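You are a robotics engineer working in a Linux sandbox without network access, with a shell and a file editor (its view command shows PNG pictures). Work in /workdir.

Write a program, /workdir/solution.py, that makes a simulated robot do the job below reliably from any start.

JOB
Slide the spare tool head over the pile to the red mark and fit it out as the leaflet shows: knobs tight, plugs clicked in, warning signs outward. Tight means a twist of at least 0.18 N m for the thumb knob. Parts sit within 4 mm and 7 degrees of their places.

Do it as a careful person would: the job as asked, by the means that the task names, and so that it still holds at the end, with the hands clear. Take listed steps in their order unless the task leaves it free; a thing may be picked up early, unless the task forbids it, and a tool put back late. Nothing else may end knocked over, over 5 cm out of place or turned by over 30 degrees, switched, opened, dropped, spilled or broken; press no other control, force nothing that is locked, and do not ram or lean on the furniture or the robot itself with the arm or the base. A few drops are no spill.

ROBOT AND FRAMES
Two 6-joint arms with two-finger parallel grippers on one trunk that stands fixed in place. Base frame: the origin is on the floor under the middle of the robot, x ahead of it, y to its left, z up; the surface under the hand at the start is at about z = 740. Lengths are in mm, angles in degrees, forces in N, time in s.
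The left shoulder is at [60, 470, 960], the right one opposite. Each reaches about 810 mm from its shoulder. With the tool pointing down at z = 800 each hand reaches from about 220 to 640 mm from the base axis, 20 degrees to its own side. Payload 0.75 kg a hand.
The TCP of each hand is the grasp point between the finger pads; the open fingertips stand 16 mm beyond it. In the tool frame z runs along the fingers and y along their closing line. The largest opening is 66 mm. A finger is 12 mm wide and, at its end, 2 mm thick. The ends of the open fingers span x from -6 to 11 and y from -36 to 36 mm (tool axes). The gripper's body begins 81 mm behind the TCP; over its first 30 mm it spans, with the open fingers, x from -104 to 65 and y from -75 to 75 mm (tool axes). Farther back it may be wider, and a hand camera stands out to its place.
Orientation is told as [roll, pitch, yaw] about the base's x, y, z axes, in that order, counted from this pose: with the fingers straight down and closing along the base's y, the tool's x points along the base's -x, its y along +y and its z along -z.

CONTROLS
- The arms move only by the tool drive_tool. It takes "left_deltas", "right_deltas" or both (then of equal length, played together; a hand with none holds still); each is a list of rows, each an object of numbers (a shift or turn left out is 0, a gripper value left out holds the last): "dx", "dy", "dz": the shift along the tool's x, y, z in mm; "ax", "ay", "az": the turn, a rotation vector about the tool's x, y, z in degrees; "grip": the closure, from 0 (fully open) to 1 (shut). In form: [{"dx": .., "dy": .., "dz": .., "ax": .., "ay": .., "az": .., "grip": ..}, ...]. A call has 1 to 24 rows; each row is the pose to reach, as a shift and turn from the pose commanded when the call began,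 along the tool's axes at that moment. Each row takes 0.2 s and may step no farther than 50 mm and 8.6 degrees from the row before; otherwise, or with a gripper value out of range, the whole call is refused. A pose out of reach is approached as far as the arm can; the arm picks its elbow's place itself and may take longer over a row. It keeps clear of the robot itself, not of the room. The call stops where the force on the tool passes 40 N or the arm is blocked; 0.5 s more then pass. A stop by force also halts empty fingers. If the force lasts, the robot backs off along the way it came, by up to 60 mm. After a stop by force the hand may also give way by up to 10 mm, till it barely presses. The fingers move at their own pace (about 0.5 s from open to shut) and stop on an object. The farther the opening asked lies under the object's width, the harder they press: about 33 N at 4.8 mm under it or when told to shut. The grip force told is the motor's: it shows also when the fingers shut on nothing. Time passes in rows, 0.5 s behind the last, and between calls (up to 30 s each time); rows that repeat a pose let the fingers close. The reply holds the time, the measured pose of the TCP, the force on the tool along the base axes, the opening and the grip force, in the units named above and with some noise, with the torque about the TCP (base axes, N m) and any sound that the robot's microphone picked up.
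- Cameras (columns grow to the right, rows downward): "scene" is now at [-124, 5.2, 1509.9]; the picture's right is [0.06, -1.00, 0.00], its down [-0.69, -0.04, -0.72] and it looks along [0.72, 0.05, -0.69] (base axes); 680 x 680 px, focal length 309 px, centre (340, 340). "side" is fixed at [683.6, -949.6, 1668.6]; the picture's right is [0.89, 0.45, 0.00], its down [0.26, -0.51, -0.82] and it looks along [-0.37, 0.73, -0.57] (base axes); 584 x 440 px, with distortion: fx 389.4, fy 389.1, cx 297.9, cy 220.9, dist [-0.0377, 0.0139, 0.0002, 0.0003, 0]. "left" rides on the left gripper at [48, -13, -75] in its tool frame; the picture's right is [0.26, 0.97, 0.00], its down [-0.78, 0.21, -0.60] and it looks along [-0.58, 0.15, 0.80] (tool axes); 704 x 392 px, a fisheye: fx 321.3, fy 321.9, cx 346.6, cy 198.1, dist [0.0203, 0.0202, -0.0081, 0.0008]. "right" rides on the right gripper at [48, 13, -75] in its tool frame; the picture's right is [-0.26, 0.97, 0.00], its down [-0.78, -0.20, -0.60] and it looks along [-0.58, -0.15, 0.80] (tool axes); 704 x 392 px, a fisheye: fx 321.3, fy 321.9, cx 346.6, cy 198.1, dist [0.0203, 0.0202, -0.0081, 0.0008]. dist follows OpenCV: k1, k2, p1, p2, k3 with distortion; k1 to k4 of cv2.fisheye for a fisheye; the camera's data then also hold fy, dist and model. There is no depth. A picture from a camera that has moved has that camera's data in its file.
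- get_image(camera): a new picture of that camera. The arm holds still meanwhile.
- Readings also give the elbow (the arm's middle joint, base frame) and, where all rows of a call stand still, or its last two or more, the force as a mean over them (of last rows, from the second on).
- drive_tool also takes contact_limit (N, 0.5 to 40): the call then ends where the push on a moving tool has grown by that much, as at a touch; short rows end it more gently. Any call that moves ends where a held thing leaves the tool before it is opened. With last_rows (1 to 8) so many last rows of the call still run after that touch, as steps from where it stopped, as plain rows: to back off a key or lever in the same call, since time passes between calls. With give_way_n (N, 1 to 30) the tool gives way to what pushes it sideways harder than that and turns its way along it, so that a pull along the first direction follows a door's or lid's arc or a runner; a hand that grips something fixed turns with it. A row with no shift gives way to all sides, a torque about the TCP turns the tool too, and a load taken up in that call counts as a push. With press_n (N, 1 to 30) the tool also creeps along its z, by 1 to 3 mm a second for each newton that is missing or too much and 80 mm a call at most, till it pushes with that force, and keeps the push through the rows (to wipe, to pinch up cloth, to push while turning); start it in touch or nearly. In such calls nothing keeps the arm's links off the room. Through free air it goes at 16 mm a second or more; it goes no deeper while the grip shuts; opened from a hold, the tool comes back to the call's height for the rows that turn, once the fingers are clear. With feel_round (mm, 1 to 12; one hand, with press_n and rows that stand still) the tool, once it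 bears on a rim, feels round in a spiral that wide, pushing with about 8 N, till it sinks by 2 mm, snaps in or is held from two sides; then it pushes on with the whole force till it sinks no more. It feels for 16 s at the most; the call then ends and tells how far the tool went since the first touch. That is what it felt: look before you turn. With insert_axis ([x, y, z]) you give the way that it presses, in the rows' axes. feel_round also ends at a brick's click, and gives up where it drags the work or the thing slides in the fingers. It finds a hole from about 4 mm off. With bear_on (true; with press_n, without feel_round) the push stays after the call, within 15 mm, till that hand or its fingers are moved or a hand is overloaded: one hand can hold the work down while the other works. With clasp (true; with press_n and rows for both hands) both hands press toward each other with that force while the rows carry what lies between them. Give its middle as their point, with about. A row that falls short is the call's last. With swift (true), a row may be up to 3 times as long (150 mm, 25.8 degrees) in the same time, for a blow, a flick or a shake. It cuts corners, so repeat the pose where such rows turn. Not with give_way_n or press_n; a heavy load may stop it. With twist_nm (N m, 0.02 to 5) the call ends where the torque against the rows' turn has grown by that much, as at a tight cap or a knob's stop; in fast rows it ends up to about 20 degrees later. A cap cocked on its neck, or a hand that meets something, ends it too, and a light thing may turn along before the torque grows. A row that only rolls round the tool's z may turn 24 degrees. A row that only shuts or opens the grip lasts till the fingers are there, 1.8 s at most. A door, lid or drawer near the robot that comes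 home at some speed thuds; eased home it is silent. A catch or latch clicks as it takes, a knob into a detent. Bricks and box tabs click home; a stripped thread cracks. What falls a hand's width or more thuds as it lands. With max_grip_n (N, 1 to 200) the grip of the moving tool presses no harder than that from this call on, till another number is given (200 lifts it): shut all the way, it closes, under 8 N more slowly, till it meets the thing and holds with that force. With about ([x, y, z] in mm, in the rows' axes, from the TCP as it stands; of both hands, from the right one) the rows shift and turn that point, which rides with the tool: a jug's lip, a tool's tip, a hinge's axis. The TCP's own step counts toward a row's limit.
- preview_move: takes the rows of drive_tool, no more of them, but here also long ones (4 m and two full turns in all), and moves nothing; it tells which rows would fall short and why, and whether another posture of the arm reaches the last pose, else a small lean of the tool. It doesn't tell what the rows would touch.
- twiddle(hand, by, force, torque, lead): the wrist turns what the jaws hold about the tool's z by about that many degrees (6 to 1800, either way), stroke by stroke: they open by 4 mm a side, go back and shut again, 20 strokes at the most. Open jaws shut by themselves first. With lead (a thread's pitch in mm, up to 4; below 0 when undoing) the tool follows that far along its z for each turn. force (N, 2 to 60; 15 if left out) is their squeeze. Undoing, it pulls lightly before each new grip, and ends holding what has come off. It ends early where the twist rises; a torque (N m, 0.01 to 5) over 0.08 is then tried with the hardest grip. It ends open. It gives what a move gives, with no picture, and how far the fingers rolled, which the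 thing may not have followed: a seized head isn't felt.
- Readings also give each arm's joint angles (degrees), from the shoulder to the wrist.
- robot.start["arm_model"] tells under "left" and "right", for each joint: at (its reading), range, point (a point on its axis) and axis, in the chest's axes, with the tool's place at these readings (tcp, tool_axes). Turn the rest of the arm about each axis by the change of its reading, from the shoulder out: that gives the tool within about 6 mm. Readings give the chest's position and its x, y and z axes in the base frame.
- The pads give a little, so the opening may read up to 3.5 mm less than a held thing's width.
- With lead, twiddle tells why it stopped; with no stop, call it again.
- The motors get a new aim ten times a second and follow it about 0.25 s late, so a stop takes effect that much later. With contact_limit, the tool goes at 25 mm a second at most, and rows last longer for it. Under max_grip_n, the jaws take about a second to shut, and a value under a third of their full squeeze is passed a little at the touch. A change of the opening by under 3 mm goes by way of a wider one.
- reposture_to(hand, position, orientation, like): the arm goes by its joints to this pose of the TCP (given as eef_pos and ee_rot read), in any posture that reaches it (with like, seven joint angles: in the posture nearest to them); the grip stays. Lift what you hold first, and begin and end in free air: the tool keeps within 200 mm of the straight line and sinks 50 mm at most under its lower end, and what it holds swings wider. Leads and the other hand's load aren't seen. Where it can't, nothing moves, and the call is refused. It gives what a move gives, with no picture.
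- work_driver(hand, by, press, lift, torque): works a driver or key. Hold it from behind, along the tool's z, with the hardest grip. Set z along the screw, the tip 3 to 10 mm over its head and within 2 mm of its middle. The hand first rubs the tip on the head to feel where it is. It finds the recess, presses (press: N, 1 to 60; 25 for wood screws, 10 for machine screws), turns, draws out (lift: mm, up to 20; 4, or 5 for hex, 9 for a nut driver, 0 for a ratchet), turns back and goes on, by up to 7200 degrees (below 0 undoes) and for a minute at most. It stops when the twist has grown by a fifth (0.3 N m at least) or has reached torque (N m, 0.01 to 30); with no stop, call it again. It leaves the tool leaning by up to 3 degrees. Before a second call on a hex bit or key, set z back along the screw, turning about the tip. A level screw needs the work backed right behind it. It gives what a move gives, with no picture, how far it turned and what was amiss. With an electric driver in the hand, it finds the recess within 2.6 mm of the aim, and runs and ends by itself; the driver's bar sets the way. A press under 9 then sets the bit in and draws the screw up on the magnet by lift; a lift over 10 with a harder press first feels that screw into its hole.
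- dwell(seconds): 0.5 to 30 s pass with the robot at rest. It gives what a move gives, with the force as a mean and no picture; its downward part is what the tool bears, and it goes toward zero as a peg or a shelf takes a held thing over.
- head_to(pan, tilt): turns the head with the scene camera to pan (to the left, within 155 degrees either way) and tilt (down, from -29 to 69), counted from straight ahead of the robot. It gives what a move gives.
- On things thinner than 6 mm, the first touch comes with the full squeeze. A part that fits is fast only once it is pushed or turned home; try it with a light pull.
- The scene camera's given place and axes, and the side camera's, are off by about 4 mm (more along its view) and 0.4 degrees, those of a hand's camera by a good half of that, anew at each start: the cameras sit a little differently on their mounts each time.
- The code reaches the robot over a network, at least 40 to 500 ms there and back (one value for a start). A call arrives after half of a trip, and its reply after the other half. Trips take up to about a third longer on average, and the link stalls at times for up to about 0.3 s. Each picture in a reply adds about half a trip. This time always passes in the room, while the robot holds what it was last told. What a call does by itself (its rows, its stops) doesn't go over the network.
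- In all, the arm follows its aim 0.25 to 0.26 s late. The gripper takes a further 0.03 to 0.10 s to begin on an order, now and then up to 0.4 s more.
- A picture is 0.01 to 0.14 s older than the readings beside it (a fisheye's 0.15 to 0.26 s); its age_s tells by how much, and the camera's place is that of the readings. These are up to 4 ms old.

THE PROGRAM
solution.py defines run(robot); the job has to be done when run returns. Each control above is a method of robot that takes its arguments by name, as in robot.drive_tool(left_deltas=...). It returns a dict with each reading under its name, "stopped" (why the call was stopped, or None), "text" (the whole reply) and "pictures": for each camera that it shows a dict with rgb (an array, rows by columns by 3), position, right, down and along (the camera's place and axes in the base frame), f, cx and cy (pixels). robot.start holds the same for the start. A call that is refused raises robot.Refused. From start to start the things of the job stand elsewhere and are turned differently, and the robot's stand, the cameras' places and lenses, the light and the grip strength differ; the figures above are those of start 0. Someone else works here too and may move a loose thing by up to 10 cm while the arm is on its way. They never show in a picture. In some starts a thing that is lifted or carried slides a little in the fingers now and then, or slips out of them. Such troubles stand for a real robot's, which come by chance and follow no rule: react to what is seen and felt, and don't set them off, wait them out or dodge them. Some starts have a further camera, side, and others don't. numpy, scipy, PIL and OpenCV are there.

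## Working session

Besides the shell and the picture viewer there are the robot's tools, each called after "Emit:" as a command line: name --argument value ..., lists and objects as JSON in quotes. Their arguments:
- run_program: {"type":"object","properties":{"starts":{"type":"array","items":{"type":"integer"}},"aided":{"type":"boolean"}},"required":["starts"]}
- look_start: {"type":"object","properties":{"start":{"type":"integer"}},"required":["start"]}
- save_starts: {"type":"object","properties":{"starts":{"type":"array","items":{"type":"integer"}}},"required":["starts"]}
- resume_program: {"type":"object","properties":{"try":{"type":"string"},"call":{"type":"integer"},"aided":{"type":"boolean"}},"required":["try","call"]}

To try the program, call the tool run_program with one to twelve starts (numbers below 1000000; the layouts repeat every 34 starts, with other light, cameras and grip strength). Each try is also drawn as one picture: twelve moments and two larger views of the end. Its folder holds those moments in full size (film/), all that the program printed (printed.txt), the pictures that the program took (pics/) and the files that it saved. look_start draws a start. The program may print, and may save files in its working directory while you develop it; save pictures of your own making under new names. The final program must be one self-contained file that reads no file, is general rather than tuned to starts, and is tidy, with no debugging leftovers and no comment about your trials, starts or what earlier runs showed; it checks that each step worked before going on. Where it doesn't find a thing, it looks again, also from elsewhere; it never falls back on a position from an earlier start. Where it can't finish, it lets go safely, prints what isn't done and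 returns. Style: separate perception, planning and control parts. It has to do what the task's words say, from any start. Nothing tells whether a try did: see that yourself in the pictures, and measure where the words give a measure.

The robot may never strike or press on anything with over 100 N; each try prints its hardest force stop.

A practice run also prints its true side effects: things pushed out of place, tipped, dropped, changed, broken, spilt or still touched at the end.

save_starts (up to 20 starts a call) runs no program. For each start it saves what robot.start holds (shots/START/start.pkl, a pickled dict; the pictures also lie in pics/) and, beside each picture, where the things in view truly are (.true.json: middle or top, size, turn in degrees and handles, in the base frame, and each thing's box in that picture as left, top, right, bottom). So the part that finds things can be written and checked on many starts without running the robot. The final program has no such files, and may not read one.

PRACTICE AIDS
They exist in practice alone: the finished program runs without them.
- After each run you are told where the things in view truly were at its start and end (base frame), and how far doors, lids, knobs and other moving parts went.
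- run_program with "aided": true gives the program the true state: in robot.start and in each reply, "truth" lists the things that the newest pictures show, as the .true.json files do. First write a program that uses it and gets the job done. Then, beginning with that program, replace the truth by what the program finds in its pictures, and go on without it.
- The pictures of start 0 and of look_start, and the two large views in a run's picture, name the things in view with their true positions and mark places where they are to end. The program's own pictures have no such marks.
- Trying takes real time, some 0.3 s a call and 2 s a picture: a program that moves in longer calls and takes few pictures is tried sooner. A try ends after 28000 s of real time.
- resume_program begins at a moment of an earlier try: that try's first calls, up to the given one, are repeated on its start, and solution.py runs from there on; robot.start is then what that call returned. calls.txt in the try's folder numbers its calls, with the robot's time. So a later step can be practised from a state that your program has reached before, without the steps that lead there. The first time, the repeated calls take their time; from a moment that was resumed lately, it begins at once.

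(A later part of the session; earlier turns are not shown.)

```bash
cd /workdir && cat src/50_planning.py src/52_sweeping.py
```

```text
# =============================================================================
# Planning: where the hand can hold a part, and how it gets there
# =============================================================================

WAY_OUT = 45.0              # how far the open hand backs away from a part
LIFT = 35.0                 # how far a part is first raised
CRUISE = 245.0              # the tool's height on long ways


def clearance(points, things, enough, floor=0.0):
    """Least distance from the points to the table and the things, up to enough."""
    least = min(enough, points[:, 2].min() - floor)
    low, high = points.min(0), points.max(0)
    for body, where in things:
        reach, middle = max(least, 0.0), where[:3, :3] @ body.middle + where[:3, 3]
        if norm(middle - middle.clip(low, high)) > body.radius + reach:
            continue
        local = (points - where[:3, 3]) @ where[:3, :3]
        near = (np.abs(local - body.middle) < body.half + reach).all(1)
        if near.any():
            least = min(least, body.distance(local[near]).min())
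    return least


class Stance:
    """The hand at a part: its pose, its opening when shut and when open, and the way it comes and goes."""

    def __init__(self, tool=None, width=0.0, spare=0.0, way_out=None, cost=np.inf):
        self.tool, self.width, self.opening = tool, width, min(width + spare, OPENING)
        self.way_out, self.cost = way_out, cost

    @property
    def outside(self):
        return shifted(self.tool, self.way_out)


class Planner:
    """Plans for one arm."""

    def __init__(self, side, calibration, bench):
        self.side, self.calibration, self.bench = side, calibration, bench
        self.linkage = calibration.linkage

    def strain(self, tools, most=1.0):
        return self.linkage.strain(self.calibration.flange(tools), most)

    def room(self, tool, opening, things, load=None):
        """Clearance of the fingers with their load, and that of the palm and the forearm."""
        fingers = finger_skins(opening) if load is None else np.vstack([finger_skins(opening), load])
        frames = self.linkage.frames(self.linkage.joints(self.calibration.flange(tool)))
        forearm = apply(self.calibration.stand, np.linspace(frames[3][:3, 3], frames[5][:3, 3], 12))
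        things = things + [self.bench.leaflet, (TRUNK, self.bench.base)]
        return (clearance(apply(tool, fingers), things, 12.0),
                min(clearance(apply(tool, PALM_SKINS[self.side]), things, 20.0),
                    clearance(forearm, things[:-1], 50.0) - 30))

    def _crowding(self, tools, opening, things):
        """The cost of coming near things at any of these poses."""
        cost = 0.0
        for tool in tools:
            fingers, palm = self.room(tool, opening, things)
            if fingers < 0.5 or palm < 2:
                return np.inf
            cost = max(cost, max(0, 6 - fingers) / 2 + max(0, 14 - palm) / 4 + max(0, 6 - palm) / 2)
        return cost

    def stance(self, tool, width, lift, things, strain):
        """The best opening and way out for a hold at this pose, where the part takes up some width."""
        best = Stance()
        held = self._crowding([tool, shifted(tool, lift)], width, things)
        for spare, price in ((16, 0.0), (10, 0.4), (6, 1.2)):
            if held + price + strain >= best.cost:
                break
            for k, way in enumerate((unit(UP - tool[:3, 2]), UP, -tool[:3, 2])):
                tools = np.array([shifted(tool, way * WAY_OUT * share) for share in (0, 0.5, 1)])
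                cost = strain + price + 0.05 * k + 0.3 * self.strain(tools[-1])
                if cost + held < best.cost:
                    cost += max(held, self._crowding(tools, width + spare, things))
                    if cost < best.cost:
                        best = Stance(tool, width, spare, way * WAY_OUT, cost)
        return best

    def _raised(self, tool, height):
        flange = self.calibration.flange(shifted(tool, UP * max(0.0, height - tool[2, 3])))
        return self.calibration.unflange(self.linkage.pulled_in(flange, 8.0))

    def gaze(self, target, aside, lean, distance):
        """A pose, well over the work, in which the camera sees a point beside the fingertips."""
        axes = leaning(heading(target - self.calibration.shoulder) + aside, lean)
        eye, along = self.calibration.seen_mount[:3, 3], self.calibration.seen_mount[:3, 2]
        sight = unit(0.6 * along - 0.4 * unit(eye))
        return self._raised(pose(target - axes @ (eye + sight * distance), axes), 200)

    def can_hover(self, tool):
        return self.strain(tool) < np.inf and min(self.room(tool, OPENING, self.bench.things())) >= 12

    def route(self, start, goal, opening, things, load=None):
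        """Poses to pass through, joint by joint, on a clear way to the goal. A load is carried low."""
        def room(tool):
            sag = min(12.0, 0.15 * min(norm(tool[:3, 3] - end[:3, 3]) for end in (start, goal)))
            return min(self.room(shifted(tool, -sag * UP), opening, things, load))

        def least_room(way):
            joints = self.calibration.joints(np.array([start, *way, goal]))
            legs = [np.linspace(a, b, 2 + int(np.abs(b - a).max() / 1.5)) for a, b in zip(joints, joints[1:])]
            return min(room(self.calibration.tool(q)) for q in np.vstack(legs))

        def between(a, b, share):
            first, last = self.calibration.joints(np.array([a, b]))
            return self.calibration.tool(first + share * (last - first))

        ways, low = [], max(start[2, 3], goal[2, 3])
        if norm(goal[:3, 3] - start[:3, 3]) < 150:
            ways += [[]] + [[self._raised(end, CRUISE)] for end in (goal, start) if load is None]
        for height in [low, low + 25, low + 50, low + 80] * (load is not None) + [CRUISE, CRUISE + 60]:
            up, over = self._raised(start, height), self._raised(goal, height)
            ways += [[between(up, over, share), over] for share in ((0,) if load is None else (0.6, 0.3, 0))]
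        enough, rooms = min(room(start), room(goal)) - 1.0, []
        for way in ways:
            rooms.append(least_room(way))
            if rooms[-1] >= enough:
                break
        if max(rooms) < min(enough, 0.0) - 1.0:
            raise Trouble(f"the {self.side} hand has no clear way")
        return ways[int(np.argmax(rooms))] + [goal]


def askew_grasps(kind):
    """Each grasp also with the pads askew to the part, which gives way as they shut; and by how much."""
    skews = list(itertools.product((0, -10, 10, -20, 20), (0,) if kind.round else (0, -12, 12)))
    hinges = unit(np.cross(kind.grasps[:, :3, 1], UP) + 1e-3 * kind.grasps[:, :3, 2 if kind.round else 0])
    tools = [[nudged(tool, np.r_[0, 0, 0, tilt * hinge + twist * UP], site) for tilt, twist in skews]
             for tool, site, hinge in zip(kind.grasps, kind.sites, hinges)]
    return np.array(tools), np.hypot(*np.transpose(skews))


class Station:
    """A part at one pose, and one arm's best stance there for each of its grasps."""

    def __init__(self, planner, part, where, lift, things, askew=False):
        kind = self.kind = part.kind
        self.planner, self.lift, self.things = planner, lift * UP, things
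        self.costs = kind.costs + 2 * part.mishaps[planner.side]
        grasps, skews = askew_grasps(kind) if askew else (kind.grasps[:, None], np.zeros(1))
        self.tools = (where @ kind.symmetries @ grasps[:, :, None]).reshape(len(grasps), -1, 4, 4)
        self.skews = np.repeat(skews, len(kind.symmetries))
        flat = self.tools.reshape(-1, 4, 4)
        strains = (planner.strain(flat) + planner.strain(pose(self.lift) @ flat)) / 2
        self.strains = np.where(flat[:, 2, 2] < 0.1, strains, np.inf).reshape(len(grasps), -1) + self.skews / 7
        self.floor = self.strains.min(1)        # per grasp, what a stance costs at the least
        self._stances = {}

    def stance(self, grasp):
        if grasp not in self._stances:
            best = Stance()
            for i in np.argsort(self.strains[grasp]):
                if self.strains[grasp, i] >= best.cost:
                    break
                width = self.kind.widths[grasp] + 0.22 * self.skews[i]
                stance = self.planner.stance(self.tools[grasp, i], width, self.lift, self.things,
                                             self.strains[grasp, i])
                best = min(best, stance, key=lambda s: s.cost)
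            self._stances[grasp], self.floor[grasp] = best, best.cost
        return self._stances[grasp]


class Transfer:
    """The cheapest way for one of the arms to bring a part from one pose to another.

    takes and puts hold a station for each arm. The cost is inf where there is no way.
    """

    def __init__(self, takes, puts):
        self.cost = np.inf
        options = [(take.costs[g] + take.floor[g] + put.floor[g], g, take, put)
                   for take, put in zip(takes, puts) for g in range(len(take.floor))]
        for floor, g, take, put in sorted(options, key=lambda option: option[0]):
            if floor >= self.cost:
                break
            cost = take.costs[g] + put.stance(g).cost
            if cost + take.floor[g] < self.cost and cost + take.stance(g).cost < self.cost:
                self.side, self.grasp = take.planner.side, g
                self.take, self.put = take.stance(g), put.stance(g)
                self.place = self.put.tool @ inverse(take.kind.grasps[g])
                self.cost = cost + self.take.cost

    @staticmethod
    def floor(takes, puts):
        return min((take.costs + take.floor + put.floor).min() for take, put in zip(takes, puts))


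def stations(planners, part, where, lift, askew=False):
    things = planners[0].bench.things(part)
    return [Station(planner, part, where, lift, things, askew) for planner in planners]


def free_spots(bench, part, lying=False):
    """Clear places on the table, before the robot, where the part can be stood, or laid."""
    kind, things = part.kind, bench.things(part)
    if lying:
        options = kind.rests[1:], (-145, -175), range(-320, 321, 80), range(0, 360, 45)
    else:
        options = kind.rests[:1], (-125, -150, -175), range(-320, 321, 40), (0,) if kind.round else (0, -40, 40, -90, 90)
    for rest, x, y, yaw in itertools.product(*options):
        spot = pose(rotation=rot_z(yaw)) @ rest
        centre = apply(spot, kind.middle * lying)
        spot = shifted(spot, (x - centre[0], apply(bench.base, (400, y, 0))[1] - centre[1], 0))
        if clearance(apply(spot, kind.skin), things, 30.0, floor=-np.inf) >= 30 - 10 * lying:
            yield spot


class Delivery:
    """Plans the transfers that bring a part to a seat, if need be by way of the table."""

    def __init__(self, planners, part):
        self.planners, self.part, self.bench = planners, part, planners[0].bench
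        self.start = stations(planners, part, part.pose, LIFT, askew=True)
        self._spots = {}

    def spots(self, lying):
        if lying not in self._spots:
            self._spots[lying] = [stations(self.planners, self.part, spot, LIFT)
                                  for spot in free_spots(self.bench, self.part, lying)]
        return self._spots[lying]

    def plan(self, seat):
        """The transfers and their cost, which is inf where there is no way."""
        kind = self.part.kind
        end = stations(self.planners, self.part, shifted(self.bench.seat(kind, seat), kind.short * UP),
                       kind.entry + 11 - kind.short)
        transfers, cost = self.upright(end)
        return (transfers, cost) if cost < np.inf else self._laid_down_first(end)

    def upright(self, end, start=None):
        """Straight to the end, or with a stop on the table where the part is stood."""
        start = start or self.start
        best, relay = [Transfer(start, end)], self.part.kind.relay
        cost = best[0].cost
        if cost > relay + 3:
            def floor(spot):
                return relay + Transfer.floor(start, spot) + Transfer.floor(spot, end)

            for spot in sorted(self.spots(False), key=floor)[:60]:
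                if floor(spot) < cost - 0.5:
                    hops = [Transfer(start, spot), Transfer(spot, end)]
                    if relay + hops[0].cost + hops[1].cost < cost:
                        best, cost = hops, relay + hops[0].cost + hops[1].cost
        return best, cost

    def aside(self):
        """The transfer to a free spot on the table; its cost is inf where there is none."""
        spots = sorted(self.spots(not self.part.upright), key=lambda spot: Transfer.floor(self.start, spot))
        return min([Transfer(self.start, spot) for spot in spots[:20] or [[]]], key=lambda transfer: transfer.cost)

    def _laid_down_first(self, end):
        """For a part that lies badly: it is first laid where it is easier to take."""
        def floor(spot):
            return Transfer.floor(self.start, spot) + min(Transfer.floor(spot, end), 25)

        if any(station.stance(grasp).cost < np.inf for station in self.start for grasp in range(len(station.floor))):
            hops = ((Transfer(self.start, spot), spot) for spot in sorted(self.spots(True), key=floor))
            for hop, spot in itertools.islice(((hop, spot) for hop, spot in hops if hop.cost < np.inf), 12):
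                rest, cost = self.upright(end, spot)
                if cost < np.inf:
                    return [hop] + rest, hop.cost + 10 + cost
        return [], np.inf


def plan_rest(planner, part, grasp):
    """A spot on the table where the arm can stand, or else lay, the part that it holds, and its stance; or None."""
    for lying, most in ((False, 2.5), (False, 6), (True, 6)):
        for spot in sorted(free_spots(planner.bench, part, lying), key=lambda spot: norm(spot[:3, 3] - part.middle)):
            stance = stations([planner], part, spot, LIFT)[0].stance(grasp)
            if stance.cost < most:
                return spot, stance
    return None


def plan_step(planners, kind):
    """Share the loose parts of a kind among its free seats: (part, seat, transfers) of the first."""
    bench = planners[0].bench
    parts, seats = bench.loose(kind), bench.free_seats(kind)
    deliveries = [Delivery(planners, part) for part in parts]
    plans = {(delivery.part, seat): delivery.plan(seat) for delivery in deliveries for seat in seats}

    def cost(pairing):
        return min(plans[pairing][1], 1000.0)

    shares = [list(zip(some, order)) for some in itertools.permutations(parts)
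              for order in itertools.permutations(seats)]
    first = min(min(shares, key=lambda share: sum(map(cost, share))), key=cost, default=None)
    return (*first, plans[first][0]) if first and cost(first) < 1000 else None


def plan_slide(planners, distance):
    """The arm, and its stance, that can move the head's handle by a distance along y."""
    bench = planners[0].bench
    handle, things = Part(GRIP, bench.head), [thing for thing in bench.things() if thing[0] is not HEAD]
    ends = [[Station(planner, handle, shifted(bench.head, HANDLE + (0, y, 3)), 5, things) for planner in planners]
            for y in (0, distance)]
    return Transfer(*ends)


def plan_squaring(planners, separator):
    """The arm, and its stance, that can push a fitted separator's web against the plate."""
    before = stations(planners, Part(WEB, separator.pose), separator.pose, 5)
    return Transfer(before, before)


class Stroke:
    """The longest clockwise sweep that an arm can make about a knob, with its hand at some lean."""

    STEP, OPENING = 8.0, 42.0

    def __init__(self, planner, knob, lean):
        self.side, self.lean = planner.side, lean
        things, grip = planner.bench.things(knob), apply(knob.pose, KNOB_GRIP)
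        ahead = heading(grip - planner.calibration.shoulder)

        def tool(azimuth):
            axes = leaning(ahead + azimuth, lean)
            return pose(grip - axes[:, 2] * PINCH[2], axes)

        def free(azimuth):
            fingers, palm = planner.room(tool(azimuth), self.OPENING, things)
            stretch = planner.linkage.stretch(planner.calibration.flange(tool(azimuth)))
            return planner.strain(tool(azimuth)) < np.inf and stretch < 596 and fingers > 3 and palm > 8

        left, right = (list(itertools.takewhile(free, np.arange(0, end, np.sign(end) * self.STEP)))
                       for end in (155, -155))
        self.tools = np.array([tool(azimuth) for azimuth in left[:0:-1] + right])
        self.sweep = self.STEP * (len(self.tools) - 1)
        self.cost = 360 / self.sweep + lean / 12 if self.sweep > 0 else np.inf


def plan_stroke(planners, knob):
    return min((Stroke(planner, knob, lean) for planner in planners for lean in (0, 12, 18, 24, 32, 40, 48)),
               key=lambda stroke: stroke.cost)


def holding(kind, place, hold, tool):
    """The tool's pose, next to the given one, that puts a held part at a place."""
    if not kind.round:
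        return min((place @ symmetry @ inverse(hold) for symmetry in kind.symmetries),
                   key=lambda option: norm(twist_between(tool, option)[3:]))
    axes = aligning((tool @ hold)[:3, 2], place[:3, 2]) @ tool[:3, :3]
    return pose(place[:3, 3] - axes @ hold[:3, 3], axes)


def centred(hold, kind, grasp):
    """The part's pose in the tool's frame once the shutting fingers have centred it."""
    across = min((symmetry @ kind.grasps[grasp] for symmetry in kind.symmetries),
                 key=lambda tool: norm(turn_vector(hold @ tool)))
    pinch = apply(hold @ across, PINCH)
    twist = np.r_[0, -pinch[1], 0, turn_vector(aligning((hold @ across)[:3, 1], vec(0, 1, 0)))]
    return nudged(hold, twist, pinch)


class Lookouts:
    """The poses from which one arm can overlook the table, and how well each shows each point."""

    def __init__(self, planner, view, points):
        self.planner, self.tools, self.eyes, shown = planner, [], [], []
        bench, mount, view = planner.bench, planner.calibration.seen_mount, copy.copy(view)
        depth = depth_image(view, view.fingers())
        for x, y, z in itertools.product(range(270, 790, 85), range(-560, 561, 112), (250, 330)):
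            eye = apply(bench.base, (x, y, TABLE_TOP + z))
            ahead = heading(eye - planner.calibration.shoulder)
            axes = [leaning(ahead + aside, lean) for aside in range(-90, 91, 30) for lean in (-25, -5, 15, 35)]
            tools = np.array([pose(eye - rotation @ mount[:3, 3], rotation) for rotation in axes])
            tools = tools[planner.strain(tools) < 2.5]
            if len(tools):
                near = ((520 - np.linalg.norm(points - eye, axis=1)) / 200).clip(0, 1)
                near *= ~hidden(eye, points, bench.fixture(), 2.0)
            for tool in tools:
                view.pose = tool @ mount
                pixels = view.project(points)
                shown.append(near * view.shows(pixels, 25) * (sample(depth, pixels)[:, 0] > 1000))
                self.tools.append(tool)
                self.eyes.append(eye)
        self.shown, self.worth = np.array(shown, np.float32), np.ones(len(shown))

    def best(self, wishes):
        """The number and the merit of the pose that shows most of what is wished for."""
        merits = self.shown @ wishes * self.worth
        for number in np.argsort(-merits):
            if self.planner.can_hover(self.tools[number]):
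                return number, merits[number]
            self.worth[number] = 0
        return 0, 0.0

    def forget(self):
        self.worth[:] = 1

    def used(self, number):
        """Later views had better be from elsewhere."""
        self.worth *= np.clip(np.linalg.norm(self.eyes - self.eyes[number], axis=1) / 200, 0.3, 1)


# =============================================================================
# Planning: sweeping a part out from behind the frame, where no finger gets at it
# =============================================================================


def along_lane(points, side):
    """How far out the points are toward one side's end of the lane."""
    return (points[..., 1] + TRAVEL / 2) * outward(side)


def in_lane(part, beyond=15):
    return LANE_XS[0] < part.middle[0] < LANE_XS[1] and abs(along_lane(part.middle, "left")) < LANE_END + beyond


def ahead_in_lane(bench, part, side):
    """The other parts that a sweep to this side would meet."""
    return [other for other in bench.parts if other is not part and in_lane(other, 70)
            and along_lane(other.middle, side) > along_lane(part.middle, side) - 60]


class Relief:
    """The height of the table and of some things on it, with a margin about them."""

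    CELL, CORNER, SHAPE = 2.0, vec(-150, -400), (240, 400)

    def __init__(self, things, margin):
        cells = np.indices(self.SHAPE).reshape(2, -1).T * self.CELL + self.CORNER
        eye, heights = 1e6 * UP, np.full(len(cells), margin)
        rays = np.c_[cells, 0 * heights] - eye
        for body, where in things:
            entries = body.entries(apply(inverse(where), eye), rays @ where[:3, :3], margin)
            heights = np.maximum(heights, eye[2] * (1 - entries.min(0)))
        self.heights = cv2.dilate(heights.reshape(self.SHAPE), np.ones((1, 7)))

    def lifts(self, points):
        """How far each set of points has to rise to be clear."""
        cells = np.rint((points[..., :2] - self.CORNER) / self.CELL).astype(int).clip(0, np.array(self.SHAPE) - 1)
        return (self.heights[cells[..., 0], cells[..., 1]] - points[..., 2]).max(-1)


class Sweep:
    """One arm's ways to draw the guard, hanging from its fingers, along the lane and past a part.

    It serves as a station for the guard, whose stance is where the hand comes to the lane's end.
    """

    STEP, OVER = 16.0, 85.0         # between the poses; the guard's height on its way in and out

    def __init__(self, planner, part, guard):
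        bench, self.planner, self.side = planner.bench, planner, planner.side
        self.relief = Relief(bench.things(guard, part, *ahead_in_lane(bench, part, self.side)) + [bench.leaflet], 3.5)
        skin = apply(part.pose, part.kind.skin)
        reach = along_lane(skin, self.side)
        self.marks = np.arange(reach.min() - 8, max(LANE_END, reach.min() + 50) + self.STEP / 2, self.STEP)
        self.x, self.height = part.middle[0], skin[:, 2].max()
        ahead, sense = heading(part.middle - planner.calibration.shoulder), outward(self.side)
        self.tools = np.array([pose(rotation=leaning(ahead + sense * aside, lean) @ rot_z(sense * roll))
                               for aside in range(-30, 41, 10) for lean in range(20, 66, 5)
                               for roll in range(-50, 21, 10)])
        self.floor = np.where(np.abs(GUARD.sites[:, 1]) > 30, 0.0, np.inf)
        self._stances = {}

    def stance(self, grasp):
        if grasp not in self._stances:
            self._stances[grasp] = Stance()
            if self.floor[grasp] < np.inf:
                way_in, _, self.floor[grasp] = self.path(inverse(GUARD.grasps[grasp]))
                self._stances[grasp] = Stance(way_in[0], cost=self.floor[grasp])
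        return self._stances[grasp]

    def path(self, hold):
        """The hand's poses with this hold, in over the part and out low behind it, and their cost."""
        sense, turned = outward(self.side), self.tools[:, :3, :3].swapaxes(1, 2)
        plate, faces = apply(hold, GUARD.body.points) @ turned, turned[:, 1] * sense
        edge = apply(hold, [(0, -45 * np.sign(inverse(hold)[1, 3]), z) for z in (0, GUARD.height)]) @ turned
        points = np.concatenate([plate, np.vstack([finger_skins(4), PALM_SKINS[self.side]]) @ turned], 1)
        bottoms = plate[..., 2].min(1)
        fronts = np.where(plate[..., 2] < bottoms[:, None] + self.height - 10, plate[..., 1] * sense, -np.inf).max(1)
        slants = 6 * np.abs(faces[:, 0] + 0.15) + 4 * np.abs(faces[:, 2]) + np.ptp(edge[..., 2], axis=1) / 10

        def placed(mark, aside, chosen, coarseness):
            """The poses, low and raised, of some turns of the hand at a mark, and their costs."""
            lows = self.tools[chosen]
            lows[:, 0, 3] = self.x + aside - edge[chosen, :, 0].mean(1)
            lows[:, 1, 3] = (mark - fronts[chosen]) * sense - TRAVEL / 2
            lows[:, 2, 3] = self.relief.lifts(points[chosen, ::coarseness] + lows[:, None, :3, 3])
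            highs = lows.copy()
            highs[:, 2, 3] = np.maximum(lows[:, 2, 3], self.OVER - bottoms[chosen])
            strains = self.planner.strain(lows) + self.planner.strain(highs)
            heights = lows[:, 2, 3] + edge[chosen, :, 2].mean(1)
            return lows, highs, heights / 3 + abs(aside) / 8 + slants[chosen] + strains / 4

        steps, changes = [], np.zeros(len(turned))
        for mark in self.marks:
            options = []
            for aside in (-6, 0, 6, 12, 18):
                chosen = np.argsort(placed(mark, aside, np.arange(len(turned)), 9)[2] + changes)[:30]
                options += zip(*placed(mark, aside, chosen, 1), changes[chosen])
            steps.append(min(options, key=lambda option: option[2] + option[3]))
            changes = 5 * Rotation.from_matrix(turned @ steps[-1][0][:3, :3]).magnitude()
        lows, highs, costs, _ = zip(*steps)
        return highs[::-1], [*lows, lows[-2], highs[-2]], max(costs) + len(steps) / 10


def plan_sweep(planners, part):
    """For a part in the lane: the guard, the transfers that bring it there, and the sweep. Or None."""
    guards = planners[0].bench.loose(GUARD)
    if guards and in_lane(part) and part is not guards[0]:
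        sweeps = [Sweep(planner, part, guards[0]) for planner in planners]
        transfers, cost = Delivery(planners, guards[0]).upright(sweeps)
        if cost < np.inf:
            return guards[0], transfers, sweeps[SIDES.index(transfers[-1].side)]
    return None
```

```bash
cd /workdir && cat src/24_parts.py src/30_bench.py src/20_models.py src/22_fixture.py
```

```text
class Kind:
    """A sort of part. Its frame has the origin at its foot and z along its upright axis."""

    def __init__(self, name, body, seats, entry, grasps, folds, tint=None, bulk=(0, 0, 0), sides=((1, 0, 0),),
                 short=0.0, relay=3.0, tip=0.0, lead_in=0.0, slant=0.0, clicks=False, slots=()):
        self.name, self.body, self.skin = name, body, body.skin(5.0)
        self.tint, self.bulk = tint, vec(*bulk)         # its colour, and the point where most of that is
        self.rests = [np.eye(4)] + [self._lying(vec(*side)) for side in sides]
        self.seats = [pose(seat) for seat in seats]     # its places on the head
        self.entry = entry          # height over its place at which it is just clear
        self.tip = tip * UP         # the point that meets the hole or the stud
        self.lead_in = vec(-lead_in, 0, 0)      # where it comes down before its place, and is looked at
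        self.slant = nudged(np.eye(4), vec(0, 0, 0, 0, slant, 0), self.tip)     # as it is held on its way in
        self.short = short          # height over its place at which it may be let go
        self.clicks = clicks
        self.slots = [pose(slot) for slot in slots]     # where the rack holds it
        self.relay = relay          # the cost of standing it on the table on its way
        self.grasps, self.sites, self.widths, self.costs = map(np.array, zip(*grasps))
        self.symmetries = np.array([pose(rotation=rot_z(360 * i / folds)) for i in range(folds)])
        self.round = folds > 2
        self.height = body.corners[:, 2].max()
        self.middle = body.middle

    def _lying(self, side):
        """Its pose on a table when it has fallen toward one side."""
        planes = ConvexHull(self.body.skin(2.0)).equations
        facing = planes[planes[:, :3] @ side > 0.1]
        reach = -(facing[:, :3] @ self.skin.mean(0) + facing[:, 3]) / (facing[:, :3] @ side)
        *normal, offset = facing[reach.argmin()]
        return pose(-offset * UP, aligning(vec(*normal), -UP))


def pinches(site, width, azimuth=0, leans=range(-60, 141, 10), best=20, back=0.0, cost=0.0):
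    """Grasps of a site on a part, as (tool pose, site, width, cost). back draws the hand back along its fingers."""
    grasps = []
    for lean in leans:
        axes = leaning(azimuth, lean)
        price = cost + back / 4 + abs(lean - best) / 40 + max(0, lean - 45) / 15 + (lean < 0)
        grasps.append((pose(site - axes @ (PINCH + back * UP), axes), site, width, price))
    return grasps


def top_pinches(height, top, width, cost=0.0, **options):
    """Grasps of a part's top end: a deep one, and for want of room some with the fingertips alone."""
    return [grasp for z, back, more in ((height, 0, 0), (height, 5, 0), (top - 4, 3.5, 1), (top - 3, 5.5, 2))
            for grasp in pinches(z * UP, width, back=back, cost=cost + more, **options)]


def end_pinches(length):
    """Grasps from end to end of a part that lies, good only for laying it down elsewhere."""
    site = length / 2 * UP
    return [(pose(site - axes @ (PINCH + back * UP), axes), site, length, 8 + back / 4)
            for axes in (turn((90, 0, 0)), turn((-90, 0, 0))) for back in (0, 4)]


# Colours against the table's, as log ratios (lightness, red, yellow): the mean and the spread.
BLACK, DARK = vec((-1.1, 0, -0.13), (0.3, 0.12, 0.2)), vec((-0.7, -0.07, -0.27), (0.3, 0.12, 0.15))
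BRASS, YELLOW = vec((-0.55, 0.17, 0.52), (0.25, 0.09, 0.2)), vec((-0.1, 0.04, 0.9), (0.3, 0.1, 0.35))
BLUE, PALE = vec((-0.45, -0.32, -0.72), (0.35, 0.17, 0.27)), vec((-0.2, -0.05, -0.22), (0.3, 0.08, 0.1))


def pair(x, y, z):
    return [(x, -y, z), (x, y, z)]


def make_sucker(name, cup, shank, flange, grip, colours, tint, place):
    shell, band, rubber = colours
    body = Body(2.0).lathe([
        (cup, 0, rubber), (cup, 0.9, rubber), (4, 5.7, "brass"), (4, 12.5, shell),
        (shank - 4.25, 12.5, shell), (shank, 17.6, shell), (shank, 46.8, shell), (flange, 46.8, shell),
        (flange, 49.9, shell), (flange - 0.75, 50.6, shell), (grip, 50.6, shell), (grip, 63.9, band),
        (grip, 69, shell), (grip, 71.6, shell), (grip - 1, 72.9, shell), (4.1, 73.4, "brass")])
    return Kind(name, body, pair(*place, PLATE_TOP - 46.8), 46.8, top_pinches(63, 72.5, 2 * grip), 36,
                tint, (0, 0, 44))


def make_plug(name, stem, radius, spot, colour, tint, places):
    top = stem + 22.4
    body = Body(1.5).lathe([
        (2.6, 0, "bronze"), (3.9, 2.3, "bronze"), (3.9, stem, colour), (radius, stem, colour),
        (radius, top - 1.75, colour), (radius - 1.1, top, colour), (spot, top + 0.35, "dark")])
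    grasps = top_pinches(stem + 14, top - 1, 2 * radius) + end_pinches(top)
    return Kind(name, body, [vec(*place) - stem * UP for place in places], stem, grasps, 36,
                tint, (0, 0, stem + 10), relay=8, clicks=True)


KNOB_GRIP, KNOB_PITCH, THREAD = vec(0, 0, 22), 1.0, 6.4     # THREAD: its way from first bite to seat


def make_knob():
    body = Body(1.5).lathe([(10, 0, "dark"), (10, 4.2, "dark"), (7.5, 4.2, "dark"), (7.5, 15.2, "dark"),
                            (15, 15.2, "dark"), (15, 25.7, "dark"), (13, 28.3, "lid")])
    grasps = top_pinches(KNOB_GRIP[2], 26.5, 30, best=10) + end_pinches(28.3)
    grasps += pinches(18 * UP, 30, leans=range(120, 181, 10), back=4)
    return Kind("thumb knob", body, pair(-58.1, 86, PLATE_TOP + 3.2), STUD_TOP - PLATE_TOP - 3.2, grasps, 36,
                DARK, (0, 0, 19), [(1, 0, 0), (0, 0, 1)], short=THREAD)


def make_separator():
    body = Body(2.5)
    for xs, zs in (((-16.2, 10.9), (65.1, 68.6)), ((-16.2, -13.1), (7.1, 65.1)), ((-44.7, -13.1), (5, 7.1))):
        body.box(xs, (-11.85, 11.85), zs, edges=False)
    body.strip([(10.9, 65.1), (10.9, 68.6), (-16.2, 68.6), (-16.2, 7.1), (-44.7, 7.1), (-44.7, 5),
                (-13.1, 5), (-13.1, 65.1)], 11.85).circle(0, 0, 68.6, 3.9)
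    body.box((-44.3, -9.6), (-13, 13), (0, 5)).lathe([(9.4, 8.6, "dark"), (9.4, 15.8, "dark")], -34, 0)
    body.lines([(-16.3, y, z) for y, z in ((3.1, 22.2), (3.1, 54.8), (-3.1, 54.8), (-3.1, 22.2))], True)
    grasps = pinches(vec(-15, 0, 68), 24, best=25) + pinches(vec(-12, 0, 70), 24, 180, best=0, cost=1)
    for x, azimuth in itertools.product((-14, -4, 5), (0, 180)):
        grasps += pinches(vec(x, 0, 66.5), 24, azimuth, back=4.5, cost=1.5 + (x + 14) / 20)
    for (y, back), azimuth in itertools.product(((0, 0), (0, 4.5), (-7, 4.5), (7, 4.5)), (90, -90)):
        grasps += pinches(vec(-2.6, y, 67), 27, azimuth, back=back, cost=1.5 + abs(y) / 7)
    return Kind("sheet separator", body, pair(-58.1, 86, PLATE_TOP - 65.3), STUD_TOP - PLATE_TOP,
                grasps, 1, YELLOW, (-10, 0, 60), [(1, 0, 0), (-1, 0, 0), (0, 1, 0), (0, -1, 0)],
                short=9.5, tip=65.3, lead_in=14, slant=2.5)


def make_guide():
    body = Body(2.5).box((-8.6, 8.6), (-12.6, 12.6), (52.1, 73.1))
    body.box((-3.75, 3.75), (-9.6, 9.6), (0, 52.1))
    grasps = top_pinches(66, 72, 25.5, cost=1.5) + top_pinches(66, 72, 17.5, azimuth=90)
    return Kind("rear guide", body, pair(-16, 123, PLATE_TOP - 52.1), 52.1, grasps, 2,
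                DARK, (0, 0, 61), [(1, 0, 0), (0, 1, 0)], short=4, relay=8, lead_in=24,
                slots=[(5, -310, 0), (5, -400, 0)])


# Points on the guard's front: on its two warning signs, and on the bare plate about them.
SIGNS = vec(*[(-2.1, side * y, z) for side in (1, -1) for y in range(9, 30, 5) for z in (18, 23, 29, 35, 40)])
MARGIN = vec(*[(-2.1, y, z) for y in (-38.5, 0, 38.5) for z in (18, 23, 29, 35, 40)],
             *[(-2.1, y, z) for y in range(-30, 31, 10) for z in (5, 11)])


def make_guard():
    body = Body(3.0).box((-1.9, 1.9), (-44.9, 44.9), (0, 47))
    for side in (1, -1):
        body.lines([(-2, side * y, z) for y, z in
                    ((6.1, 15.4), (32.1, 15.4), (32.1, 42.9), (6.1, 42.9))], True)
    grasps = [grasp for azimuth in (90, -90) for y in (0, -20, 20) for grasp in
              pinches(vec(0, y, 43), 4, azimuth, cost=abs(y) / 20)]
    for end, z in itertools.product((1, -1), (25, 38)):     # by its ends, for sweeping
        grasps += pinches(vec(0, 42 * end, z), 4, 90 * end, leans=(-35, -45))
    return Kind("sucker guard", body, [(-36, 0, PLATE_TOP)], 13.9, grasps, 1, DARK, (0, 0, 30),
                slots=[(75, -355, 0)])


SEPARATOR, KNOB, GUIDE, GUARD = make_separator(), make_knob(), make_guide(), make_guard()
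FORWARDER = make_sucker("forwarding sucker", 12, 12.5, 17, 11.7, ("pale", "green", "green"), PALE, (-8, 74))
LIFTER = make_sucker("lifting sucker", 9, 9.45, 14, 8.65, ("dark", "dark", "dark"), BLACK, (-10, 24))
VALVE = make_plug("vacuum valve", 19.4, 12.1, 7.4, "blue", BLUE, [(46, -30, CARRIAGE_TOP)])
NOZZLE = make_plug("blower nozzle", 23.7, 8.05, 4.9, "brass", BRASS, pair(-58, 22, PLATE_TOP))

# Things that the hand works on and does not carry: the head's handle, and the front of a fitted separator.
GRIP = Kind("red handle", Body(3).lathe([(12, -15, "red"), (12, 12, "red")]), [], 0,
            pinches(0 * UP, 24, leans=range(-20, 71, 10)), 36)
WEB = Kind("web", SEPARATOR.body, [], 0, pinches(vec(-32, 0, 63), 0, leans=range(20, 61, 10), best=30), 1)
WEB_FLUSH = -15.0           # the x of a separator's front when its web lies against the head's plate

# The leaflet's steps after the slide, in its order.
STEPS = [[SEPARATOR], [KNOB], [LIFTER, FORWARDER], [VALVE, NOZZLE], [GUARD, GUIDE]]
KINDS = sum(STEPS, [])


class Part:
    """One part, with the best belief of its pose."""

    def __init__(self, kind, where):
        self.kind, self.pose = kind, where
        self.seat = None            # the number of its place, once it is fitted
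        self.fast = False           # whether it has clicked in, or been turned tight
        self.mishaps = {side: np.zeros(len(kind.grasps)) for side in SIDES}     # by hand and grasp

    @property
    def thing(self):
        return self.kind.body, self.pose

    @property
    def middle(self):
        return apply(self.pose, self.kind.middle)

    @property
    def upright(self):
        return bool(self.pose[2, 2] > 0.97)

    @property
    def shows_yaw(self):
        return bool(not self.kind.round or abs(self.pose[2, 2]) < 0.97)


class Bench:
    """What is known of the work, in the fixture's frame. A thing is a (body, pose)."""

    def __init__(self, base):
        self.base = base            # the robot's base
        self.head = np.eye(4)
        self.leaflet = LEAFLET_ROOM, np.eye(4)
        self.parts = []

    def fixture(self):
        return [(HEAD, self.head), (FRAME, np.eye(4)), (RACKS, np.eye(4))]

    def part_things(self, *but):
        return [part.thing for part in self.parts if part not in but]

    def things(self, *but):
        return self.fixture() + self.part_things(*but)

    def grounded(self, points):
        """The points, moved onto what a loose part can rest on there: the table, the racks and the like."""
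        points = points * (1, 1, 0)
        for body, where in self.fixture():
            for corners in body.hull_corners[:2]:
                low, high = apply(where, [corners.min(0), corners.max(0)])
                points[((points > low) & (points < high))[..., :2].all(-1) & (points[..., 2] < high[2]), 2] = high[2]
        return points

    def depth(self, kind, where):
        """How far a part's foot is under the ground about it, as in a hole or a slot."""
        skin = apply(where, kind.skin)
        foot = skin[skin[:, 2] < skin[:, 2].min() + 0.2].mean(0, keepdims=True)
        return (self.grounded(foot) - foot)[0, 2]

    def settled(self, kind, where, steepest):
        """The pose, lowered and tilted by up to some angle, at which a part rests on the ground."""
        skin, ahead = apply(where, kind.skin), heading(where[:3, 2])
        centre = skin.mean(0)
        tilts = [0 * UP]
        if np.ptp(self.grounded(skin)[:, 2]) > 0:
            tilts += [angle * rot_z(ahead + aside)[:, 0]
                      for angle in range(5, steepest + 1, 5) for aside in range(0, 360, 45)]
        points = (skin - centre) @ Rotation.from_rotvec(tilts, degrees=True).as_matrix().swapaxes(1, 2) + centre
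        lifts = (self.grounded(points) - points)[..., 2].max(1)
        least = (lifts + 0.03 * np.linalg.norm(tilts, axis=1)).argmin()
        return nudged(where, np.r_[lifts[least] * UP, tilts[least]], centre)

    def ground(self, spacing):
        x, y = np.meshgrid(np.arange(*TABLE_XS, spacing), np.arange(*TABLE_YS, spacing), indexing="ij")
        return self.grounded(np.stack([x, y, 0.0 * x], -1))

    def move_head(self, distance):
        """The head has moved along its rails, and the fitted parts with it."""
        self.head = shifted(self.head, (0, distance, 0))
        for part in self.parts:
            if part.seat is not None:
                part.pose = shifted(part.pose, (0, distance, 0))

    @property
    def head_miss(self):
        """What the head has to move along y to stand at the mark."""
        return -TRAVEL - self.head[1, 3]

    def seat(self, kind, number):
        return self.head @ kind.seats[number]

    def loose(self, kind):
        return [part for part in self.parts if part.kind is kind and part.seat is None]

    def missing(self, kind):
        return len(kind.seats) - sum(part.kind is kind for part in self.parts)

    def free_seats(self, kind):
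        taken = [part.seat for part in self.parts if part.kind is kind]
        return [number for number in range(len(kind.seats)) if number not in taken]


# =============================================================================
# Models: the hand, the fixture and the parts
# =============================================================================

SIDES = ("left", "right")
OPENING = 66.0
PINCH = vec(2.5, 0, 6)          # the middle of the pads, in the tool's frame


def outward(side):
    """The sense of y toward an arm's own side."""
    return 1 if side == "left" else -1


def make_finger():
    """The finger on the tool's +y side, at an opening of 0."""
    finger = Body(3.0)
    finger.hull(vec((7.7, 0.3, 15.6), (-2, 0.2, 15.2), (7.5, 1.2, 15.6), (-2, 1.2, 15.2),
                    (19, 5.8, -40), (19.2, 24.3, -40), (-27, 7, -52), (-23, 25, -42),
                    (19, 8, -60), (19, 26, -60), (-22, 8, -60), (-22, 26, -60)))
    finger.hull(vec(*[(x, y, z) for x, z in ((18, -39), (25, -45), (27.3, -51), (25, -57), (18, -61))
                      for y in (1.7 - 0.103 * z, 26.2)]))
    finger.box((-21, 19), (8, 26.2), (-82, -60), edges=False)
    finger.lines([(19, 5.8, -39.7), (7.7, 0.3, 15.6), (-2, 0.2, 15.0), (-25.5, 6.7, -48.5)])
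    finger.lines([(7.5, 1.1, 15.8), (19.2, 24.3, -40)])
    return finger


def make_palm():
    """The left gripper's body with its two cameras; the right one is its mirror image."""
    palm = Body(10.0)
    palm.hull(vec(*[(x, side * y, z) for x, y in ((21, 75), (-27, 75), (-37, 20))
                    for side in (1, -1) for z in (-101, -80)]))
    palm.hull(vec(*[(x, y, z) for x, z in ((20, -100), (42, -79), (55, -69), (65, -83), (52, -94))
                    for y in (-25, -4)]))
    palm.hull(vec(*[(x, y, z) for x, z in ((-30, -112), (-64, -117), (-103, -101), (-112, -123),
                                           (-70, -143), (-30, -130)) for y in (-22, 22)]))
    palm.box((-32, 20), (-22, 22), (-150, -101)).box((-26, 26), (-27, 27), (-215, -150))
    return palm


FINGER = make_finger()
FINGER_SKIN = FINGER.skin(6.0)
PALM_SKINS = {"left": make_palm().skin(11.0)}
PALM_SKINS["right"] = PALM_SKINS["left"] * (1, -1, 1)


def fingers_at(tool, width):
    """Both fingers as (body, pose); the second one is the mirror image of the first."""
    return [(FINGER, tool @ pose((0, side * width / 2, 0), np.diag([1, side, 1]))) for side in (1, -1)]


def finger_skins(width):
    return np.vstack([apply(where, FINGER_SKIN) for _, where in fingers_at(np.eye(4), width)])


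# The fixture, about the table point under the head. The frame and the racks are
# given about the head's first place, with x ahead and y to the left.
TRAVEL = 40.0                   # of the head, toward -y, from its first place to the mark
PLATE_TOP, CARRIAGE_TOP, STUD_TOP = 100.0, 111.9, 115.0
HANDLE = vec(46, 30, 138)


def make_head():
    head = Body(4.0)
    head.box((-70, 15.9), (-140, 140), (86, PLATE_TOP))
    head.box((16, 78.8), (-54.9, 54.9), (86, CARRIAGE_TOP), edges=False)
    head.rectangle((16, 78.8), (-54.9, 54.9), CARRIAGE_TOP).circle(46, -30, CARRIAGE_TOP, 4.3)
    head.lines([(70.3, 4, 114.6), (84.8, 0, 114.6), (70.3, -4, 114.6)], True)
    head.lathe([(7, CARRIAGE_TOP, "steel"), (7, 122.2, "steel"), (10.1, 122.2, "red"), (11.9, 126.3, "red"),
                (11.9, 147.6, "red"), (8.9, 152.2, "red")], *HANDLE[:2])
    for side in (1, -1):
        for x, y, radius in ((-8, 74, 13.4), (-10, 24, 10.4), (-58, 22, 4.3)):
            head.circle(x, side * y, PLATE_TOP, radius)
        head.rectangle((-20.9, -11.1), (side * 112.1, side * 133.9), PLATE_TOP)
        head.lathe([(2.4, PLATE_TOP, "steel"), (2.4, STUD_TOP, "steel")], -58.1, side * 86)
        clip = [(-36 + x, side * y) for x, y in ((-7.4, 38.2), (-2.8, 38.2), (-2.8, 46.3), (2.8, 46.3),
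                                                 (2.8, 38.2), (7.4, 38.2), (7.4, 50.9), (-7.4, 50.9))]
        for a, b in ((0, 2), (3, 5), (7, 3), (2, 6)):
            head.box(*zip(clip[a], clip[b]), (PLATE_TOP, 113.9), edges=False)
        for z in (PLATE_TOP, 113.9):
            head.lines([(*corner, z) for corner in clip], True)
        for corner in clip:
            head.lines([(*corner, PLATE_TOP), (*corner, 113.9)])
    return head


def make_frame():
    frame, middle = Body(9.0), -TRAVEL / 2

    def across(half):
        return middle - half, middle + half

    frame.box((-89.5, 95.5), across(204), (0, 9.8))
    frame.box((-64.9, 50.6), across(170), (9.8, 45.6))
    frame.box((78.3, 100.3), across(198.1), (108, 112.6))
    for side in (1, -1):
        frame.box((18.8, 99.3), (middle + side * 182.7, middle + side * 197.3), (9.8, 107.2))
    for x in (31, 62):
        frame.box((x - 5, x + 5), across(182), (91, 101), edges=False)
    frame.step = 4.0
    return frame.lines([(99.5, 9 - TRAVEL, 112.8), (83.3, -TRAVEL, 112.8), (99.5, -9 - TRAVEL, 112.8)])


def make_racks():
    racks = Body(9.0)
    racks.box((-20, 100), (-440.2, -270.2), (0, 15.5))
    racks.box((-130.2, 89.4), (230.2, 400.4), (0, 27.7))
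    return racks


HEAD, FRAME, RACKS = make_head(), make_frame(), make_racks()

# The leaflet leans back on a prop. Till it has been seen, the hands keep out of all its room.
LEAFLET = Body(9.0).hull(vec(*[(x, y, z) for y in (-210, 210) for x, z in ((0, 0), (132, 265), (136, 0))]))
LEAFLET.lines([(0, -210, 0), (0, 210, 0), (132, 210, 265), (132, -210, 265)], True)
LEAFLET_ROOM = Body(10.0).hull(vec(*[(x, y, z) for y in (-370, 190)
                                     for x, z in ((110, 0), (240, 270), (430, 270), (430, 0))]))

LANE_XS, LANE_END = (95, 185), 225      # the lane behind the frame; its ends count from the frame's middle
TABLE_XS, TABLE_YS = (-240, 300), (-570, 555)       # the part of the table that is searched

# In the base frame: the robot's trunk, and the table's height.
TRUNK = Body(10.0).box((-200, 125), (-650, 650), (840, 925), edges=False)
TRUNK.box((-200, 200), (-160, 160), (0, 880), edges=False)
TABLE_TOP = 740.0
```

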